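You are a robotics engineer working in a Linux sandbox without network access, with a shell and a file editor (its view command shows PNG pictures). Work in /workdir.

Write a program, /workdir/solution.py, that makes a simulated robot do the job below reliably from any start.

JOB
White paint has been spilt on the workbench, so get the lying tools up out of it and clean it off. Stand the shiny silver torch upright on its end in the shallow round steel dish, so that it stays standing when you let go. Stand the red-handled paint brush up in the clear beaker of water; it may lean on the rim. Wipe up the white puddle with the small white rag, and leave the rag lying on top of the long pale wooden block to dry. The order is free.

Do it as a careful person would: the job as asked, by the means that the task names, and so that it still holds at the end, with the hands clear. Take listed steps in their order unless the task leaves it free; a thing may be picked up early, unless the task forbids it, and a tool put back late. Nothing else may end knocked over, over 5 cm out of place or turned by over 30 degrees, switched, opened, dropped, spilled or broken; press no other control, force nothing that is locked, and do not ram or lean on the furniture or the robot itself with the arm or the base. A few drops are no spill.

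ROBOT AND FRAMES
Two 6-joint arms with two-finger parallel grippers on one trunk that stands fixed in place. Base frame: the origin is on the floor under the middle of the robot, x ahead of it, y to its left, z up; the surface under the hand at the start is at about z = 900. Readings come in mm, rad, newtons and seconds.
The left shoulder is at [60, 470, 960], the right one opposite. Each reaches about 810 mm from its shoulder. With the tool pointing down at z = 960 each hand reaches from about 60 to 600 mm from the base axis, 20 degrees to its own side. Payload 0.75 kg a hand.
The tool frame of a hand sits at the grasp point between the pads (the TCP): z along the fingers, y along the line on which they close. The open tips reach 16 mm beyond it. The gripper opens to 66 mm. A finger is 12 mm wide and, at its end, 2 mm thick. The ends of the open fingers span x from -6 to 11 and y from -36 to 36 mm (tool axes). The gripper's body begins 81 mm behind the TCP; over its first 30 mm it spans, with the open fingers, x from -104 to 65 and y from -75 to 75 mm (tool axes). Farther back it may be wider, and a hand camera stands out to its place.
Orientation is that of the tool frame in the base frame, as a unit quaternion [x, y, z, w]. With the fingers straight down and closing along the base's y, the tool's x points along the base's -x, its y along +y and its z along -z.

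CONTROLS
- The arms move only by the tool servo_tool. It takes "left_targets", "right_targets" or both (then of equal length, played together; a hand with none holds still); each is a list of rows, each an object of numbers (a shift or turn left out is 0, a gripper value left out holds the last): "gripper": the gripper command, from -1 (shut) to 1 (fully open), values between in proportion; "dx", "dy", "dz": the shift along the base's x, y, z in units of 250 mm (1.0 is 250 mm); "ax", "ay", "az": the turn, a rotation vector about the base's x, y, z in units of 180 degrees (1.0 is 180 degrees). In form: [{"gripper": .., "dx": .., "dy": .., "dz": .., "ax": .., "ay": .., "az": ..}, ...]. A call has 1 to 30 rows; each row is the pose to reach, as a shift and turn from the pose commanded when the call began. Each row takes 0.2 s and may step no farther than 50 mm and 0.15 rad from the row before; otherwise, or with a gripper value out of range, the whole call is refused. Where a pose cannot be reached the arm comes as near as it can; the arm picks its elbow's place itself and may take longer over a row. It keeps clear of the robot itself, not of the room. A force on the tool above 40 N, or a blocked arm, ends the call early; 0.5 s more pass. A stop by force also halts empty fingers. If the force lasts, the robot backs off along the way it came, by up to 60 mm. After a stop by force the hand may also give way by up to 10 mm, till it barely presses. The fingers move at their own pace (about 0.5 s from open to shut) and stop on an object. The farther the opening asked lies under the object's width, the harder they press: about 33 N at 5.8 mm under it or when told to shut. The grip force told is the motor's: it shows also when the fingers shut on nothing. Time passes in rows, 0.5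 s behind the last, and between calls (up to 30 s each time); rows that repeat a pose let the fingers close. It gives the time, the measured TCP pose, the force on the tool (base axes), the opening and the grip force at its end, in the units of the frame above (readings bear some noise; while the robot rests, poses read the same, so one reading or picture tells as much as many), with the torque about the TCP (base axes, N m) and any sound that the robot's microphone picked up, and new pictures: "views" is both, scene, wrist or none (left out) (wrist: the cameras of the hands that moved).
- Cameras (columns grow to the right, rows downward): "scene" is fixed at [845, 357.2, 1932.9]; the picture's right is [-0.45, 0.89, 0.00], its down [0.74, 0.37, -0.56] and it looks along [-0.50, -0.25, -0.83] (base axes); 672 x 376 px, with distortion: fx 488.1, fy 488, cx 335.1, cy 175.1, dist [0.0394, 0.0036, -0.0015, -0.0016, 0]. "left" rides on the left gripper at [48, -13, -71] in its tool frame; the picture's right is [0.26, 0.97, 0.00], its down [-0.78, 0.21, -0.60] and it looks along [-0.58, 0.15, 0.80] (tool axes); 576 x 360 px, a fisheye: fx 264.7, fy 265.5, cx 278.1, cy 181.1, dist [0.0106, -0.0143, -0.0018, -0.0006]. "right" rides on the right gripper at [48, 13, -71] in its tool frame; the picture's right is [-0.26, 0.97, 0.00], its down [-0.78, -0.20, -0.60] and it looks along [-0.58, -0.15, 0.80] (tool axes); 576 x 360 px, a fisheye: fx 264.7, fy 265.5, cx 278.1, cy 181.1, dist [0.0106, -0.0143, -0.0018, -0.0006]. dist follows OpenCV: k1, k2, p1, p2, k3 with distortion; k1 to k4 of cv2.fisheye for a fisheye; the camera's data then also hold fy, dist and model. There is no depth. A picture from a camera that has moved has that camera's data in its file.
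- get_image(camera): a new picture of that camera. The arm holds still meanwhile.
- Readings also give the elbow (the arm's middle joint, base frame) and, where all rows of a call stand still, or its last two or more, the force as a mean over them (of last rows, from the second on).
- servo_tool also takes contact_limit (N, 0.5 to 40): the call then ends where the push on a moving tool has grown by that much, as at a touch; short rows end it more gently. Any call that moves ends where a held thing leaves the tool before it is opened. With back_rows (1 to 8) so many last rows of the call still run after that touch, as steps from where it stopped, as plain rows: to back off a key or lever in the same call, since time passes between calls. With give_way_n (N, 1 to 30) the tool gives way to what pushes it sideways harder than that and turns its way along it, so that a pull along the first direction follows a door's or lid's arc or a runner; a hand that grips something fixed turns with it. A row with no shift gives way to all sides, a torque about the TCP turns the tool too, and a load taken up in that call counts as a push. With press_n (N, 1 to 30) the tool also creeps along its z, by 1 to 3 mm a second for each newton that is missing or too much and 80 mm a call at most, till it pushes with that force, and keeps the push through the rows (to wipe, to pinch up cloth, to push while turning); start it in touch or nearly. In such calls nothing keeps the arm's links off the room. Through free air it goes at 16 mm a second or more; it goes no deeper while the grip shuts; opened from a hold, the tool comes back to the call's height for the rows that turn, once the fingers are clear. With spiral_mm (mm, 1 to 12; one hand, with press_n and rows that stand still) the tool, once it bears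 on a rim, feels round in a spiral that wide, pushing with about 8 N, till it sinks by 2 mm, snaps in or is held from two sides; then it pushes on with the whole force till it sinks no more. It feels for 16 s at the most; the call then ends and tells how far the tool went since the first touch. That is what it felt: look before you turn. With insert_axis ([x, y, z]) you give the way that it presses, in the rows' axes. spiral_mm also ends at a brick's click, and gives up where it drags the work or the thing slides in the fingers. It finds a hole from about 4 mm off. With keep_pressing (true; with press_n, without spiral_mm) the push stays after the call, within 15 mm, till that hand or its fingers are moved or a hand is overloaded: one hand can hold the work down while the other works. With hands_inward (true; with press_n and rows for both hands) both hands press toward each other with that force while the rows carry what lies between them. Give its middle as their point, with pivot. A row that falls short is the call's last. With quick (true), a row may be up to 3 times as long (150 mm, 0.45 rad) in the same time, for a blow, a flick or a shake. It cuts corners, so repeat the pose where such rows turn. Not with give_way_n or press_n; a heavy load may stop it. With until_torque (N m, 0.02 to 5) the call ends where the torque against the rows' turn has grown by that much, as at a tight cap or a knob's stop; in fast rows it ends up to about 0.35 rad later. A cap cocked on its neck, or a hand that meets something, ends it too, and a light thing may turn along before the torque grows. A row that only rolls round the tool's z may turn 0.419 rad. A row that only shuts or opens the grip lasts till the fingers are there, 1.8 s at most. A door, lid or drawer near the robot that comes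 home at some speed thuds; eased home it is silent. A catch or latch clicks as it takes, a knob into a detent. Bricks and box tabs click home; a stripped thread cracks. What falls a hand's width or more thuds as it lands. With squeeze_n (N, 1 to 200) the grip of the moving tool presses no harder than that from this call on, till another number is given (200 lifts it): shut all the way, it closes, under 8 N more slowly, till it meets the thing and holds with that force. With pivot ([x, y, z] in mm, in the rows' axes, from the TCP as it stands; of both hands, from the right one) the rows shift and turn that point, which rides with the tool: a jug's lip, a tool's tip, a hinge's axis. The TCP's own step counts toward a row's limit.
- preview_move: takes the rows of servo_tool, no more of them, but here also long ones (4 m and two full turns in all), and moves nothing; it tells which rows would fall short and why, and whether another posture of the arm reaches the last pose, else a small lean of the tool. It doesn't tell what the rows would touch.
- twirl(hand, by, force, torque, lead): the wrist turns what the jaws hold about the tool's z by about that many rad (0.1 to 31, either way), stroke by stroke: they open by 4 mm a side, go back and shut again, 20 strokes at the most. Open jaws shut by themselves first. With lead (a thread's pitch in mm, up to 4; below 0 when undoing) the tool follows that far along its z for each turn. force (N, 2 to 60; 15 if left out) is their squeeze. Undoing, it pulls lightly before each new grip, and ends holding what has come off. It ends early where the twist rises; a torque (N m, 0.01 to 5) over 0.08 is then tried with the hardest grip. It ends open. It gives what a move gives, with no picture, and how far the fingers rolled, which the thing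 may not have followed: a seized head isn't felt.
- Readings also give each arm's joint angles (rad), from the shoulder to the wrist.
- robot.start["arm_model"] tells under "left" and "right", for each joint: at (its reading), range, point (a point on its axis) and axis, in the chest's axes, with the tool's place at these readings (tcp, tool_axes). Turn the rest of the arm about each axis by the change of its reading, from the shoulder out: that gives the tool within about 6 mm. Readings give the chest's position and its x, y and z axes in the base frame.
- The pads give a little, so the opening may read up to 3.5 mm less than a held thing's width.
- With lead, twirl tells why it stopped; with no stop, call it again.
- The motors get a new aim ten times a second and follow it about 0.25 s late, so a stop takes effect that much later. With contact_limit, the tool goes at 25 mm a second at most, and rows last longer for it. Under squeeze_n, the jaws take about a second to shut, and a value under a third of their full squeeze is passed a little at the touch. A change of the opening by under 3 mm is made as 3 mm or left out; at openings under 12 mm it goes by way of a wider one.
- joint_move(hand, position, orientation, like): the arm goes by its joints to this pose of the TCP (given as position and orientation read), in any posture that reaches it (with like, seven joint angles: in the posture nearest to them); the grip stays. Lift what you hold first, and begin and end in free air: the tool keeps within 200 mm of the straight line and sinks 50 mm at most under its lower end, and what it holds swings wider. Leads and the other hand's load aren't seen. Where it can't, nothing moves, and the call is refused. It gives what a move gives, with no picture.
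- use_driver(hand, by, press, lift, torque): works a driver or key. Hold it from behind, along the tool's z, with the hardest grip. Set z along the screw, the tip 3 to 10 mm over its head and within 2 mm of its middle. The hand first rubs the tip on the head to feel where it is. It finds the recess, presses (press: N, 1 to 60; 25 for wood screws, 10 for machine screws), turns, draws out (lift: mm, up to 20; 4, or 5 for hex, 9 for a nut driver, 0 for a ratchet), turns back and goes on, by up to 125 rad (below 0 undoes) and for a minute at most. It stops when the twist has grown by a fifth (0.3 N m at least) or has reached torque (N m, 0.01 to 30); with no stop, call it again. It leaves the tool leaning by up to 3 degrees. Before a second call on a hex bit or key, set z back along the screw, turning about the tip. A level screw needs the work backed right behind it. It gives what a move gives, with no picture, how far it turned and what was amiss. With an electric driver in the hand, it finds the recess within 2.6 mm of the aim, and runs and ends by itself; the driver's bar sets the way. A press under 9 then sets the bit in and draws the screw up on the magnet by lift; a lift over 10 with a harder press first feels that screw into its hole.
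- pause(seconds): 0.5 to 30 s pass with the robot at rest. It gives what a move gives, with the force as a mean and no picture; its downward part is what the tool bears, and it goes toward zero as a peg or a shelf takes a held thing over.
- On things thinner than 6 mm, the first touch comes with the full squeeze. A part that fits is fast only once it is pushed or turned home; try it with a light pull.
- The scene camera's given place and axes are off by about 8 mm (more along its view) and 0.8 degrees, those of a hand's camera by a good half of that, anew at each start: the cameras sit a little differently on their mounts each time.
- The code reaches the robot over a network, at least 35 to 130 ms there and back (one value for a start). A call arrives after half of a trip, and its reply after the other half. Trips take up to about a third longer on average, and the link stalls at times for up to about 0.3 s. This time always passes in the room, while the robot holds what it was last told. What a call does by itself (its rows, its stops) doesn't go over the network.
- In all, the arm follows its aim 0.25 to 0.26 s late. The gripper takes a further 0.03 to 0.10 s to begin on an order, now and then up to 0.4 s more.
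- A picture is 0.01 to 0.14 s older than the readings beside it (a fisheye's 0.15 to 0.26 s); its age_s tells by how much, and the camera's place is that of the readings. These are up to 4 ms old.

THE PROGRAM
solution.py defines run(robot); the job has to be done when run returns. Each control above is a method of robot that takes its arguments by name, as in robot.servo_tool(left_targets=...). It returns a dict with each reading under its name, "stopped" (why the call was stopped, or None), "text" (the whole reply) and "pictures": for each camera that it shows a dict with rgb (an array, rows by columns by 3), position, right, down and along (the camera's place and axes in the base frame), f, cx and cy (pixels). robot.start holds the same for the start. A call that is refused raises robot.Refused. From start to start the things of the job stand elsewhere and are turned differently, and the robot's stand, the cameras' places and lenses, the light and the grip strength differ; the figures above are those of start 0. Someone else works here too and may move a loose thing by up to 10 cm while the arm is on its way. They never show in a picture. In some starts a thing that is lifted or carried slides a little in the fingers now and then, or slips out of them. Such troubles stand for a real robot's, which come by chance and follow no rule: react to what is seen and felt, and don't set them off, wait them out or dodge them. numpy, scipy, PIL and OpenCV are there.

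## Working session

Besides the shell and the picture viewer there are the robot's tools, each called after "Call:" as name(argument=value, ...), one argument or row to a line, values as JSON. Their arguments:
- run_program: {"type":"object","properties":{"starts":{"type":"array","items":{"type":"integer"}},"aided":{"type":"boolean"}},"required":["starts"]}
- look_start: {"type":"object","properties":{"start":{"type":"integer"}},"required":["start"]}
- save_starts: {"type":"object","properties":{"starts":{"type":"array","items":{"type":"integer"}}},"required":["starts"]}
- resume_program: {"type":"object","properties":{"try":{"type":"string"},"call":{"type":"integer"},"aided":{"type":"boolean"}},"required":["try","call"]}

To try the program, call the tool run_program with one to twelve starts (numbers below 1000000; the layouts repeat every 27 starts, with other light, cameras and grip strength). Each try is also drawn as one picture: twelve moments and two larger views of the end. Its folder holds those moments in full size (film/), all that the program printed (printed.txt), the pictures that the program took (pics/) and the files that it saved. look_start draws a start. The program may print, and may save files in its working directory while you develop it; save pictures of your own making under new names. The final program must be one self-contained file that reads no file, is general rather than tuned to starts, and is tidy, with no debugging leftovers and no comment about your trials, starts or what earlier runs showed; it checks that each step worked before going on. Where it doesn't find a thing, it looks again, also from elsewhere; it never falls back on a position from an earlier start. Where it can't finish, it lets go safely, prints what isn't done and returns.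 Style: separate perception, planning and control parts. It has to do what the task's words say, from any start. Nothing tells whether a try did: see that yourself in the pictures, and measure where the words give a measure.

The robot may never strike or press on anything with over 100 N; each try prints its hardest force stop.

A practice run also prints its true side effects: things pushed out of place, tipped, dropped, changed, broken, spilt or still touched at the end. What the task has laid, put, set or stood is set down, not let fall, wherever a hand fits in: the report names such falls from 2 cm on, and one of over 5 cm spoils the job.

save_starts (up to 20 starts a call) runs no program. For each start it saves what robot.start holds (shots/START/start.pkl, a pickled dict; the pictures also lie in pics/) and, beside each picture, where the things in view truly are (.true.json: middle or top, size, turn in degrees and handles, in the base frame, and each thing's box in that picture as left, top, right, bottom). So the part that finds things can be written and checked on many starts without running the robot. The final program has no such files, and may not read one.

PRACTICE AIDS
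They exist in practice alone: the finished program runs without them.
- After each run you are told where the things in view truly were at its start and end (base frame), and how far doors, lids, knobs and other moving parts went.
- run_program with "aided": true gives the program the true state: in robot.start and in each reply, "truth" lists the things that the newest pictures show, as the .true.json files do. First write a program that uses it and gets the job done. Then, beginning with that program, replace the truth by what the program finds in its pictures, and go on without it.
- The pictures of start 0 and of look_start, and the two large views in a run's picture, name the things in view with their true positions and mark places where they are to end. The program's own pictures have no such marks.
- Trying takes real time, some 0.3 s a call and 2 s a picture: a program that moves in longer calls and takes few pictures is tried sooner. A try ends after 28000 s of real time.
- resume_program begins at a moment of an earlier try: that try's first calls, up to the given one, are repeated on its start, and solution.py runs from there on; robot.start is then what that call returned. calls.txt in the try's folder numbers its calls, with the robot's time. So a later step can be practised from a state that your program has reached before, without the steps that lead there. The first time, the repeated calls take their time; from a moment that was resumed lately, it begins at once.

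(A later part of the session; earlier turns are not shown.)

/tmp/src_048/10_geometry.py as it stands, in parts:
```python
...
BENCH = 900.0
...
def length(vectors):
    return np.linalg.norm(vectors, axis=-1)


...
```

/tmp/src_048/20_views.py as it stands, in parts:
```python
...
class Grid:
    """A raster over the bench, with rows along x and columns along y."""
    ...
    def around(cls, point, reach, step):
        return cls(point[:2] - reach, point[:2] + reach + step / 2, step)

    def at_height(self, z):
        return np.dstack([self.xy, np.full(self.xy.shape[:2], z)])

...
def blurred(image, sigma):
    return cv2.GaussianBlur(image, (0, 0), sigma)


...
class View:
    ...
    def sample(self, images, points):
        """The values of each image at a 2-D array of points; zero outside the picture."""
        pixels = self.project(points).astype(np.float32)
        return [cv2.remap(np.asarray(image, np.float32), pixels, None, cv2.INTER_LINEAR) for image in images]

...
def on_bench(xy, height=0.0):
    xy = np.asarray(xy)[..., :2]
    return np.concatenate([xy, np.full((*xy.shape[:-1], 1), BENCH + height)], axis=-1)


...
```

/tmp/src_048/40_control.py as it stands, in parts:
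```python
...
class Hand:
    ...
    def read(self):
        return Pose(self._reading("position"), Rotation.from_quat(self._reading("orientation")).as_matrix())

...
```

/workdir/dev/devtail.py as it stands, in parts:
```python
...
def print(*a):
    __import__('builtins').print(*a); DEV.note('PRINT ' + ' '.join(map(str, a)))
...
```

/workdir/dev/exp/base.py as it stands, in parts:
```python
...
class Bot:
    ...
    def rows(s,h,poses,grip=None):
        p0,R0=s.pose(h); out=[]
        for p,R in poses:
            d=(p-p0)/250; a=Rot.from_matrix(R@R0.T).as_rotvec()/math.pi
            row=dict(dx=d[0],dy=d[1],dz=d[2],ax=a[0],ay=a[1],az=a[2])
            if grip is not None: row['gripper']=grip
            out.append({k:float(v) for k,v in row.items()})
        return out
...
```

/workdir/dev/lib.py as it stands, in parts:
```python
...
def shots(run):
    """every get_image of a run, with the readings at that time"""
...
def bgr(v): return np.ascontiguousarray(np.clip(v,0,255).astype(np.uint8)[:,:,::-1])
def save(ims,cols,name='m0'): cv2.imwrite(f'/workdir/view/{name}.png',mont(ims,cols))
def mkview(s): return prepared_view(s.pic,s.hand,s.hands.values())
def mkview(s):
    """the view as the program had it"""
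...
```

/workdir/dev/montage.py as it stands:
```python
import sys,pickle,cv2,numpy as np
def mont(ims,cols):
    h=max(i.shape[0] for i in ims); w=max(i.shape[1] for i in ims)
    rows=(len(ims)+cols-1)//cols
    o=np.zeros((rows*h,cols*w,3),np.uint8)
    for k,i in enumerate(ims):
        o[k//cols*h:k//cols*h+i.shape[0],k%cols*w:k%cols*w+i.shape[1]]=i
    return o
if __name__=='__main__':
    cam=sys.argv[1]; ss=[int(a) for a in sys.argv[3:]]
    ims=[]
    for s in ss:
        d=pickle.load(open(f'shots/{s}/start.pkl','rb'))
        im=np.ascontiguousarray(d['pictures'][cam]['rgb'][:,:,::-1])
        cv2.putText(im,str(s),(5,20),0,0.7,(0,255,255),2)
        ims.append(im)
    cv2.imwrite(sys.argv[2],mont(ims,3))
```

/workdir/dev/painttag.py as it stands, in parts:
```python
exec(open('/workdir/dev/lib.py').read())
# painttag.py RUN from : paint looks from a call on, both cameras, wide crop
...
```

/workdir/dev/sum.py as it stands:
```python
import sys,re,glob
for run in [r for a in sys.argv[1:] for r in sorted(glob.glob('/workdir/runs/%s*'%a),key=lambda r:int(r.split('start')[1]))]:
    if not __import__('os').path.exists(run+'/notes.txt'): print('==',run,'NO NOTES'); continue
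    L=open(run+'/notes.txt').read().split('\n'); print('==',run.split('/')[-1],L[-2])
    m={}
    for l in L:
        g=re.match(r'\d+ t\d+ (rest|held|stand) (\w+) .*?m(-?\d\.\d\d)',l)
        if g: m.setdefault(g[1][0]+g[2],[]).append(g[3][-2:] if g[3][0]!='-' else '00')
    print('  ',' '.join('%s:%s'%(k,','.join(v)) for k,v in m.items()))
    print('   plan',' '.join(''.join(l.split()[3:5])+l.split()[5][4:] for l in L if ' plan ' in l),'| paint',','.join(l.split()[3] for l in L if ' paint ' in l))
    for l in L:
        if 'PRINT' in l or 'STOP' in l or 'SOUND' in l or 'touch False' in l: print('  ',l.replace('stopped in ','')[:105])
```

Call:
run_program(
  starts=[83,84,85,86,87,88],
)

```text
start 83: the program ran to its end; ended at 859 s after 416 calls; force stops 0; side effects: none; picture: runs/054_start83/film.png
truly, at the start (base frame, mm): torch middle [314.0, 272.0, 922.0], turned 82.0 degrees; steel parts dish middle [495.0, 85.0, 921.0], turned 176.0 degrees; paint brush middle [362.0, -384.0, 908.0], turned 130.0 degrees; water beaker middle [456.0, -91.0, 960.0], turned 92.0 degrees; white rag middle [495.0, 241.0, 903.0], its own corners [[442.0, 257.0, 903.0], [514.0, 193.0, 903.0], [547.0, 223.0, 903.0], [475.0, 287.0, 903.0]], 100% lying open; maple offcut middle [302.0, 467.0, 910.0], turned -59.0 degrees; sanding block middle [528.0, -539.0, 910.0], turned -42.0 degrees; inner neck holder bar middle [159.0, -807.0, 1020.0], turned to -0.0 degrees (shut 0.0, open 110.0); guitar neck middle [104.0, -771.0, 992.0], turned -21.0 degrees; black meter plug middle [597.0, -670.0, 967.0], turned -86.0 degrees; red meter plug middle [606.0, -688.0, 967.0], turned -86.0 degrees; high E guitar string middle [224.0, -824.0, 944.0]; B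 guitar string middle [200.0, -821.0, 941.0]; G guitar string middle [182.0, -815.0, 933.0]; D guitar string middle [177.0, -820.0, 930.0]; spare knob middle [654.0, -524.0, 912.0], turned -50.0 degrees
truly, at the end (base frame, mm): torch middle [494.0, 91.0, 996.0], turned -86.0 degrees; steel parts dish middle [495.0, 85.0, 921.0], turned 176.0 degrees; paint brush middle [480.0, -81.0, 1002.0], turned -157.0 degrees; water beaker middle [456.0, -91.0, 960.0], turned 92.0 degrees; white rag middle [298.0, 476.0, 929.0], its own corners [[271.0, 515.0, 923.0], [303.0, 436.0, 923.0], [324.0, 440.0, 923.0], [290.0, 515.0, 923.0]], 58% lying open; maple offcut middle [302.0, 467.0, 910.0], turned -59.0 degrees; old bridge plate middle [500.0, 500.0, 906.0], turned -90.0 degrees; sanding block middle [528.0, -539.0, 910.0], turned -42.0 degrees; inner neck holder bar middle [159.0, -807.0, 1020.0], turned to -0.0 degrees (shut 0.0, open 110.0); guitar neck middle [104.0, -771.0, 992.0], turned -21.0 degrees; dull control plate middle [590.0, 480.0, 901.0], turned -95.0 degrees; black meter plug middle [597.0, -670.0, 967.0], turned -86.0 degrees; high E guitar string middle [224.0, -824.0, 944.0]
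truly, parts that move: inner neck holder bar turns from 0 (shut) to 110 (open) degrees: -0 at the start, -0 to -0 on the way, -0 at the end; cleaner start key slides from 0 (shut) to 2 (open) mm: -0 at the start, -0 to -0 on the way, -0 at the end; buffing wheel turns from 0 (shut) to 360 (open) degrees: 0 at the start, 0 to 0 on the way, 0 at the end; multimeter dial turns from 0 (shut) to 180 (open) degrees: 0 at the start, 0 to 0 on the way, 0 at the end; cleaner lid turns from 0 (shut) to 105 (open) degrees: -0 at the start, -0 to -0 on the way, -0 at the end; kitchen scale tare button slides from 0 (shut) to 2 (open) mm: -0 at the start, -0 to -0 on the way, -0 at the end; buffer power key slides from 0 (shut) to 2 (open) mm: -0 at the start, -0 to -0 on the way, -0 at the end; peg winder handle turns from 0 (shut) to 360 (open) degrees: 0 at the start, 0 to 0 on the way, 0 at the end
Setback: the torch slipped in the fingers.
The rag took no more paint: 17% of the puddle's area is left.

start 84: the program ran to its end; ended at 887 s after 364 calls; force stops 0; side effects: none; picture: runs/054_start84/film.png
truly, at the start (base frame, mm): torch middle [392.0, 215.0, 922.0], turned 65.0 degrees; steel parts dish middle [619.0, 94.0, 921.0], turned -95.0 degrees; paint brush middle [406.0, -328.0, 908.0], turned -57.0 degrees; water beaker middle [481.0, -70.0, 960.0], turned -96.0 degrees; white rag middle [545.0, 241.0, 903.0], its own corners [[492.0, 257.0, 903.0], [564.0, 193.0, 903.0], [597.0, 223.0, 903.0], [525.0, 287.0, 903.0]], 100% lying open; maple offcut middle [351.0, 403.0, 910.0], turned 54.0 degrees; guitar neck middle [154.0, -771.0, 992.0], turned -21.0 degrees; inner neck holder bar middle [209.0, -807.0, 1020.0], turned to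 -0.0 degrees (shut 0.0, open 110.0); sanding block middle [578.0, -539.0, 910.0], turned -42.0 degrees; high E guitar string middle [274.0, -824.0, 944.0]; B guitar string middle [250.0, -821.0, 941.0]; G guitar string middle [232.0, -815.0, 933.0]; outer neck holder bar middle [45.0, -746.0, 980.0], turned to 0.6 degrees (shut 0.0, open 110.0); D guitar string middle [227.0, -820.0, 930.0]; A guitar string middle [232.0, -833.0, 932.0]; low E guitar string middle [242.0, -842.0, 934.0]
truly, at the end (base frame, mm): torch middle [622.0, 95.0, 996.0], turned -45.0 degrees; steel parts dish middle [619.0, 94.0, 921.0], turned -95.0 degrees; paint brush middle [495.0, -47.0, 1002.0], turned -122.0 degrees; water beaker middle [481.0, -70.0, 960.0], turned -95.0 degrees; white rag middle [348.0, 397.0, 925.0], its own corners [[352.0, 356.0, 923.0], [387.0, 412.0, 923.0], [364.0, 437.0, 923.0], [313.0, 373.0, 923.0]], 76% lying open; maple offcut middle [351.0, 403.0, 910.0], turned 54.0 degrees; guitar neck middle [154.0, -771.0, 992.0], turned -21.0 degrees; inner neck holder bar middle [209.0, -807.0, 1020.0], turned to -0.0 degrees (shut 0.0, open 110.0); old bridge plate middle [550.0, 500.0, 906.0], turned -90.0 degrees; sanding block middle [578.0, -539.0, 910.0], turned -42.0 degrees; outer neck holder bar middle [45.0, -746.0, 980.0], turned to 0.6 degrees (shut 0.0, open 110.0); high E guitar string middle [274.0, -824.0, 944.0]; B guitar string middle [250.0, -821.0, 941.0]; G guitar string middle [232.0, -815.0, 933.0]; D guitar string middle [227.0, -820.0, 930.0]
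truly, parts that move: inner neck holder bar turns from 0 (shut) to 110 (open) degrees: -0 at the start, -0 to -0 on the way, -0 at the end; outer neck holder bar turns from 0 (shut) to 110 (open) degrees: 0.6 at the start, 0.6 to 0.6 on the way, 0.6 at the end; buffing wheel turns from 0 (shut) to 360 (open) degrees: 0 at the start, 0 to 0 on the way, 0 at the end; cleaner lid turns from 0 (shut) to 105 (open) degrees: -0 at the start, -0 to -0 on the way, -0 at the end; kitchen scale tare button slides from 0 (shut) to 2 (open) mm: -0 at the start, -0 to -0 on the way, -0 at the end; cleaner start key slides from 0 (shut) to 2 (open) mm: -0 at the start, -0 to -0 on the way, -0 at the end; sixth tuning peg turns from 0 (shut) to 360 (open) degrees: 0 at the start, 0 to 0 on the way, 0 at the end; buffer power key slides from 0 (shut) to 2 (open) mm: -0 at the start, -0 to -0 on the way, -0 at the end
The rag took no more paint: 16% of the puddle's area is left.

start 85: the program ran to its end; ended at 742 s after 321 calls; force stops 0; side effects: none; picture: runs/054_start85/film.png
truly, at the start (base frame, mm): torch middle [360.0, 228.0, 922.0], turned -86.0 degrees; steel parts dish middle [587.0, 100.0, 921.0], turned 78.0 degrees; paint brush middle [410.0, -408.0, 908.0], turned 89.0 degrees; water beaker middle [519.0, -62.0, 960.0], turned 93.0 degrees; white rag middle [545.0, 241.0, 903.0], its own corners [[492.0, 257.0, 903.0], [564.0, 193.0, 903.0], [597.0, 223.0, 903.0], [525.0, 287.0, 903.0]], 100% lying open; maple offcut middle [437.0, 415.0, 910.0], turned 54.0 degrees; guitar neck middle [154.0, -771.0, 992.0], turned -21.0 degrees; inner neck holder bar middle [209.0, -807.0, 1020.0], turned to -0.0 degrees (shut 0.0, open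 110.0); sanding block middle [578.0, -539.0, 910.0], turned -42.0 degrees; high E guitar string middle [274.0, -824.0, 944.0]; B guitar string middle [250.0, -821.0, 941.0]; G guitar string middle [232.0, -815.0, 933.0]; D guitar string middle [227.0, -820.0, 930.0]; A guitar string middle [232.0, -833.0, 932.0]; low E guitar string middle [242.0, -842.0, 934.0]; neck screw middle [546.0, -748.0, 920.0], turned -111.0 degrees
truly, at the end (base frame, mm): torch middle [584.0, 104.0, 996.0], turned -6.0 degrees; steel parts dish middle [587.0, 100.0, 921.0], turned 79.0 degrees; paint brush middle [544.0, -53.0, 1002.0], turned -160.0 degrees; water beaker middle [519.0, -62.0, 960.0], turned 93.0 degrees; white rag middle [433.0, 402.0, 925.0], its own corners [[437.0, 357.0, 921.0], [470.0, 419.0, 923.0], [447.0, 447.0, 923.0], [398.0, 376.0, 923.0]], 79% lying open; maple offcut middle [437.0, 415.0, 910.0], turned 54.0 degrees; guitar neck middle [154.0, -771.0, 992.0], turned -21.0 degrees; inner neck holder bar middle [209.0, -807.0, 1020.0], turned to -0.0 degrees (shut 0.0, open 110.0); old bridge plate middle [550.0, 500.0, 906.0], turned -90.0 degrees; sanding block middle [578.0, -539.0, 910.0], turned -42.0 degrees; outer neck holder bar middle [45.0, -746.0, 980.0], turned to 0.6 degrees (shut 0.0, open 110.0); high E guitar string middle [274.0, -824.0, 944.0]; B guitar string middle [250.0, -821.0, 941.0]; G guitar string middle [232.0, -815.0, 933.0]; D guitar string middle [227.0, -820.0, 930.0]
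truly, parts that move: inner neck holder bar turns from 0 (shut) to 110 (open) degrees: -0 at the start, -0 to -0 on the way, -0 at the end; outer neck holder bar turns from 0 (shut) to 110 (open) degrees: 0.6 at the start, 0.6 to 0.6 on the way, 0.6 at the end; cleaner start key slides from 0 (shut) to 2 (open) mm: -0 at the start, -0 to -0 on the way, -0 at the end; cleaner lid turns from 0 (shut) to 105 (open) degrees: -0 at the start, -0 to -0 on the way, -0 at the end; buffing wheel turns from 0 (shut) to 360 (open) degrees: 0 at the start, 0 to 0 on the way, 0 at the end; kitchen scale tare button slides from 0 (shut) to 2 (open) mm: -0 at the start, -0 to -0 on the way, -0 at the end; buffer power key slides from 0 (shut) to 2 (open) mm: -0 at the start, -0 to -0 on the way, -0 at the end; screwdriver case lid turns from 0 (shut) to 115 (open) degrees: -0 at the start, -0 to -0 on the way, -0 at the end
The rag took no more paint: 8% of the puddle's area is left.

start 86: the program ran to its end; ended at 833 s after 340 calls; force stops 0; side effects: none; picture: runs/054_start86/film.png
truly, at the start (base frame, mm): torch middle [419.0, 308.0, 922.0], turned -39.0 degrees; steel parts dish middle [624.0, 102.0, 921.0], turned 80.0 degrees; paint brush middle [467.0, -388.0, 908.0], turned 144.0 degrees; water beaker middle [528.0, -65.0, 960.0], turned 173.0 degrees; white rag middle [595.0, 241.0, 903.0], its own corners [[542.0, 257.0, 903.0], [614.0, 193.0, 903.0], [647.0, 223.0, 903.0], [575.0, 287.0, 903.0]], 100% lying open; maple offcut middle [465.0, 504.0, 910.0], turned -88.0 degrees; guitar neck middle [204.0, -771.0, 992.0], turned -21.0 degrees; inner neck holder bar middle [259.0, -807.0, 1020.0], turned to -0.0 degrees (shut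 0.0, open 110.0); outer neck holder bar middle [95.0, -746.0, 980.0], turned to 0.6 degrees (shut 0.0, open 110.0); G guitar string middle [282.0, -815.0, 933.0]; B guitar string middle [300.0, -821.0, 941.0]; high E guitar string middle [324.0, -824.0, 944.0]; D guitar string middle [277.0, -820.0, 930.0]; sanding block middle [628.0, -539.0, 910.0], turned -42.0 degrees; A guitar string middle [282.0, -833.0, 932.0]; low E guitar string middle [292.0, -842.0, 934.0]
truly, at the end (base frame, mm): torch middle [619.0, 101.0, 996.0], turned -3.0 degrees; steel parts dish middle [624.0, 102.0, 921.0], turned 80.0 degrees; paint brush middle [551.0, -53.0, 1002.0], turned -151.0 degrees; water beaker middle [528.0, -65.0, 960.0], turned 173.0 degrees; white rag middle [466.0, 498.0, 924.0], its own corners [[490.0, 460.0, 923.0], [491.0, 532.0, 923.0], [450.0, 538.0, 923.0], [447.0, 456.0, 923.0]], 92% lying open; maple offcut middle [465.0, 504.0, 910.0], turned -88.0 degrees; guitar neck middle [204.0, -771.0, 992.0], turned -21.0 degrees; inner neck holder bar middle [259.0, -807.0, 1020.0], turned to -0.0 degrees (shut 0.0, open 110.0); sixth tuning peg middle [36.0, -662.0, 975.0], turned to 0.0 degrees (shut 0.0, open 360.0); outer neck holder bar middle [95.0, -746.0, 980.0], turned to 0.6 degrees (shut 0.0, open 110.0); G guitar string middle [282.0, -815.0, 933.0]; B guitar string middle [300.0, -821.0, 941.0]; high E guitar string middle [324.0, -824.0, 944.0]; old bridge plate middle [600.0, 500.0, 906.0], turned -90.0 degrees; D guitar string middle [277.0, -820.0, 930.0]
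truly, parts that move: inner neck holder bar turns from 0 (shut) to 110 (open) degrees: -0 at the start, -0 to -0 on the way, -0 at the end; outer neck holder bar turns from 0 (shut) to 110 (open) degrees: 0.6 at the start, 0.6 to 0.6 on the way, 0.6 at the end; cleaner start key slides from 0 (shut) to 2 (open) mm: -0 at the start, -0 to -0 on the way, -0 at the end; buffing wheel turns from 0 (shut) to 360 (open) degrees: 0 at the start, 0 to 0 on the way, 0 at the end; cleaner lid turns from 0 (shut) to 105 (open) degrees: -0 at the start, -0 to -0 on the way, -0 at the end; kitchen scale tare button slides from 0 (shut) to 2 (open) mm: -0 at the start, -0 to -0 on the way, -0 at the end; buffer power key slides from 0 (shut) to 2 (open) mm: -0 at the start, -0 to -0 on the way, -0 at the end; multimeter dial turns from 0 (shut) to 180 (open) degrees: 0 at the start, 0 to 0 on the way, 0 at the end
The rag took no more paint: 7% of the puddle's area is left.

start 87: the program ran to its end; ended at 723 s after 308 calls; force stops 0; side effects: none; picture: runs/054_start87/film.png
truly, at the start (base frame, mm): torch middle [350.0, 219.0, 922.0], turned -61.0 degrees; steel parts dish middle [583.0, 84.0, 921.0], turned 7.0 degrees; paint brush middle [507.0, -318.0, 908.0], turned 3.0 degrees; water beaker middle [487.0, -168.0, 960.0], turned -63.0 degrees; white rag middle [545.0, 241.0, 903.0], its own corners [[492.0, 257.0, 903.0], [564.0, 193.0, 903.0], [597.0, 223.0, 903.0], [525.0, 287.0, 903.0]], 100% lying open; maple offcut middle [367.0, 425.0, 910.0], turned -133.0 degrees; old bridge plate middle [550.0, 500.0, 906.0], turned -90.0 degrees; guitar neck middle [154.0, -771.0, 992.0], turned -21.0 degrees; inner neck holder bar middle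 [209.0, -807.0, 1020.0], turned to -0.0 degrees (shut 0.0, open 110.0); sanding block middle [578.0, -539.0, 910.0], turned -42.0 degrees; high E guitar string middle [274.0, -824.0, 944.0]; B guitar string middle [250.0, -821.0, 941.0]; outer neck holder bar middle [45.0, -746.0, 980.0], turned to 0.6 degrees (shut 0.0, open 110.0); G guitar string middle [232.0, -815.0, 933.0]; D guitar string middle [227.0, -820.0, 930.0]; dull control plate middle [640.0, 480.0, 901.0], turned -95.0 degrees
truly, at the end (base frame, mm): torch middle [578.0, 88.0, 996.0], turned 2.0 degrees; steel parts dish middle [583.0, 84.0, 921.0], turned 7.0 degrees; paint brush middle [495.0, -143.0, 1002.0], turned -108.0 degrees; water beaker middle [487.0, -168.0, 960.0], turned -63.0 degrees; white rag middle [361.0, 417.0, 925.0], its own corners [[354.0, 374.0, 923.0], [400.0, 425.0, 923.0], [385.0, 456.0, 923.0], [321.0, 402.0, 923.0]], 74% lying open; maple offcut middle [367.0, 425.0, 910.0], turned -133.0 degrees; guitar neck middle [154.0, -771.0, 992.0], turned -21.0 degrees; inner neck holder bar middle [209.0, -807.0, 1020.0], turned to -0.0 degrees (shut 0.0, open 110.0); old bridge plate middle [550.0, 500.0, 906.0], turned -90.0 degrees; sanding block middle [578.0, -539.0, 910.0], turned -42.0 degrees; outer neck holder bar middle [45.0, -746.0, 980.0], turned to 0.6 degrees (shut 0.0, open 110.0); high E guitar string middle [274.0, -824.0, 944.0]; B guitar string middle [250.0, -821.0, 941.0]; G guitar string middle [232.0, -815.0, 933.0]
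truly, parts that move: inner neck holder bar turns from 0 (shut) to 110 (open) degrees: -0 at the start, -0 to -0 on the way, -0 at the end; outer neck holder bar turns from 0 (shut) to 110 (open) degrees: 0.6 at the start, 0.6 to 0.6 on the way, 0.6 at the end; cleaner start key slides from 0 (shut) to 2 (open) mm: -0 at the start, -0 to -0 on the way, -0 at the end; cleaner lid turns from 0 (shut) to 105 (open) degrees: -0 at the start, -0 to -0 on the way, -0 at the end; buffing wheel turns from 0 (shut) to 360 (open) degrees: 0 at the start, 0 to 0 on the way, 0 at the end; kitchen scale tare button slides from 0 (shut) to 2 (open) mm: -0 at the start, -0 to -0 on the way, -0 at the end; buffer power key slides from 0 (shut) to 2 (open) mm: -0 at the start, -0 to -0 on the way, -0 at the end; screwdriver case lid turns from 0 (shut) to 115 (open) degrees: -0 at the start, -0 to -0 on the way, -0 at the end
The rag took no more paint: 18% of the puddle's area is left.

start 88: the program ran to its end; ended at 750 s after 330 calls; force stops 0; side effects: none; picture: runs/054_start88/film.png
truly, at the start (base frame, mm): torch middle [306.0, 202.0, 922.0], turned -73.0 degrees; steel parts dish middle [537.0, 92.0, 921.0], turned 173.0 degrees; paint brush middle [468.0, -320.0, 908.0], turned -72.0 degrees; water beaker middle [450.0, -85.0, 960.0], turned 110.0 degrees; white rag middle [495.0, 241.0, 903.0], its own corners [[442.0, 257.0, 903.0], [514.0, 193.0, 903.0], [547.0, 223.0, 903.0], [475.0, 287.0, 903.0]], 100% lying open; maple offcut middle [385.0, 381.0, 910.0], turned -7.0 degrees; sanding block middle [528.0, -539.0, 910.0], turned -42.0 degrees; inner neck holder bar middle [159.0, -807.0, 1020.0], turned to -0.0 degrees (shut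 0.0, open 110.0); guitar neck middle [104.0, -771.0, 992.0], turned -21.0 degrees; black meter plug middle [597.0, -670.0, 967.0], turned -86.0 degrees; red meter plug middle [606.0, -688.0, 967.0], turned -86.0 degrees; high E guitar string middle [224.0, -824.0, 944.0]; B guitar string middle [200.0, -821.0, 941.0]; G guitar string middle [182.0, -815.0, 933.0]; spare knob middle [654.0, -524.0, 912.0], turned -50.0 degrees; D guitar string middle [177.0, -820.0, 930.0]
truly, at the end (base frame, mm): torch middle [537.0, 92.0, 996.0], turned -7.0 degrees; steel parts dish middle [537.0, 92.0, 921.0], turned 173.0 degrees; paint brush middle [458.0, -60.0, 1002.0], turned -109.0 degrees; water beaker middle [450.0, -85.0, 960.0], turned 110.0 degrees; white rag middle [374.0, 381.0, 929.0], its own corners [[329.0, 381.0, 923.0], [407.0, 361.0, 923.0], [418.0, 378.0, 923.0], [338.0, 400.0, 923.0]], 62% lying open; maple offcut middle [385.0, 381.0, 910.0], turned -6.0 degrees; old bridge plate middle [500.0, 500.0, 906.0], turned -90.0 degrees; sanding block middle [528.0, -539.0, 910.0], turned -42.0 degrees; inner neck holder bar middle [159.0, -807.0, 1020.0], turned to -0.0 degrees (shut 0.0, open 110.0); guitar neck middle [104.0, -771.0, 992.0], turned -21.0 degrees; high E guitar string middle [224.0, -824.0, 944.0]; dull control plate middle [590.0, 480.0, 901.0], turned -95.0 degrees; B guitar string middle [200.0, -821.0, 941.0]; black meter plug middle [597.0, -670.0, 967.0], turned -86.0 degrees; G guitar string middle [182.0, -815.0, 933.0]
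truly, parts that move: inner neck holder bar turns from 0 (shut) to 110 (open) degrees: -0 at the start, -0 to -0 on the way, -0 at the end; cleaner start key slides from 0 (shut) to 2 (open) mm: -0 at the start, -0 to -0 on the way, -0 at the end; cleaner lid turns from 0 (shut) to 105 (open) degrees: -0 at the start, -0 to -0 on the way, -0 at the end; buffing wheel turns from 0 (shut) to 360 (open) degrees: 0 at the start, 0 to 0 on the way, 0 at the end; kitchen scale tare button slides from 0 (shut) to 2 (open) mm: -0 at the start, -0 to -0 on the way, -0 at the end; buffer power key slides from 0 (shut) to 2 (open) mm: -0 at the start, -0 to -0 on the way, -0 at the end; peg winder handle turns from 0 (shut) to 360 (open) degrees: 0 at the start, 0 to 0 on the way, 0 at the end; multimeter dial turns from 0 (shut) to 180 (open) degrees: 0 at the start, 0 to 0 on the way, 0 at the end
The rag took no more paint: 17% of the puddle's area is left.
```

```bash
cd /workdir; python dev/sum.py 054 | grep -E "^==|paint |PRINT|STOP|SOUND|False" | sed 's/.*| paint/   paint/' | grep -v "rag took" | cut -c1-160; cat > dev/paintfilm.py <<'E'
exec(open('/workdir/dev/lib.py').read())
# thick area against film area at the last paint look
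ims=[]; rows=[]
for run in [r for a in sys.argv[1:] for r in sorted(glob.glob('/workdir/runs/%s*'%a),key=lambda r:int(r.split('start')[1]))]:
    S=shots(run); ks=[k for k,s in enumerate(S) if 'paint ' in s.notes]
    if len(ks)<6: continue
    k=ks[-1]; c=np.array(S[k].ex['things']['puddle'][0]); g=Grid.around(c,80,1.0); P=g.at_height(BENCH)
    vs=[mkview(S[k-1]),mkview(S[k])]; sh=[]
    for v in vs:
        col,free=v.sample([v.colour,v.free],P); s=col.min(axis=2); ok=free>.99
        s=s/np.median(s[ok&(g.xy[...,0]>c[0]-45)]); sh.append(np.where(ok,s,np.nan))
    low=np.fmin(*sh); white=max(np.nanmax(blurred(np.nan_to_num(low).astype(np.float32),1.5)),2.2)
    near=length(P-on_bench(c))<78
    thick=near&(low>2.3); wet=near&(sh[0]>1.25)&(g.xy[...,0]>c[0]-52)
    rows.append((run.split('/')[-1],thick.sum(),(wet&~thick).sum()))
    im=bgr(np.dstack([np.nan_to_num(sh[0])]*3)*55); im[thick]=(0,0,255); im[wet&~thick,1]=180
    cv2.putText(im,'%s %d %d'%(run.split('start')[1],*rows[-1][1:]),(2,12),0,.42,(0,255,255)); ims.append(im); del S
a=np.array([r[1:] for r in rows],float); fit=np.polyfit(a[:,1],a[:,0],1); print(fit*(100,1),np.std(a[:,0]-np.polyval(fit,a[:,1])),a.std(axis=0),a.mean(axis=0))
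save(ims,10)
E
python dev/paintfilm.py 045 046 047 048 051 052 054
```

```text
== 054_start83 417 t859 END cpu 55 mem 379
   paint 4270,3751,3334,2254,1550,1055,882,812,796,765,722,718,806,724
   37 t55 STOP row 6 (left hand): the held thing left the tool; the commanded pose is now the measured one
   38 t56 PRINT Setback: the torch slipped in the fingers.
== 054_start84 365 t887 END cpu 40 mem 375
   paint 4228,4007,2441,1672,1148,1022,943,814,772,754,668,616,526,522,677,682
== 054_start85 322 t742 END cpu 38 mem 371
   paint 4324,2882,1197,819,540,495,497,385,389,331,367,374,362
== 054_start86 341 t833 END cpu 48 mem 368
   paint 4298,4426,1827,965,713,572,380,362,320,234,248,263,286
== 054_start87 309 t723 END cpu 42 mem 375
   paint 4183,3249,1804,1062,806,693,520,495,484,405,495,614,747
== 054_start88 331 t750 END cpu 40 mem 381
   paint 4466,3951,2394,1555,1188,893,801,756,720,706,686,709,747,749
[ -30.7 1117.1] 150.20906675129524 [208.3 469.2] [ 517.  1951.9]
numpy/_core/fromnumeric.py:3860: RuntimeWarning: Mean of empty slice.
  return _methods._mean(a, axis=axis, dtype=dtype,
numpy/_core/_methods.py:144: RuntimeWarning: invalid value encountered in divide
  ret = ret.dtype.type(ret / rcount)
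```

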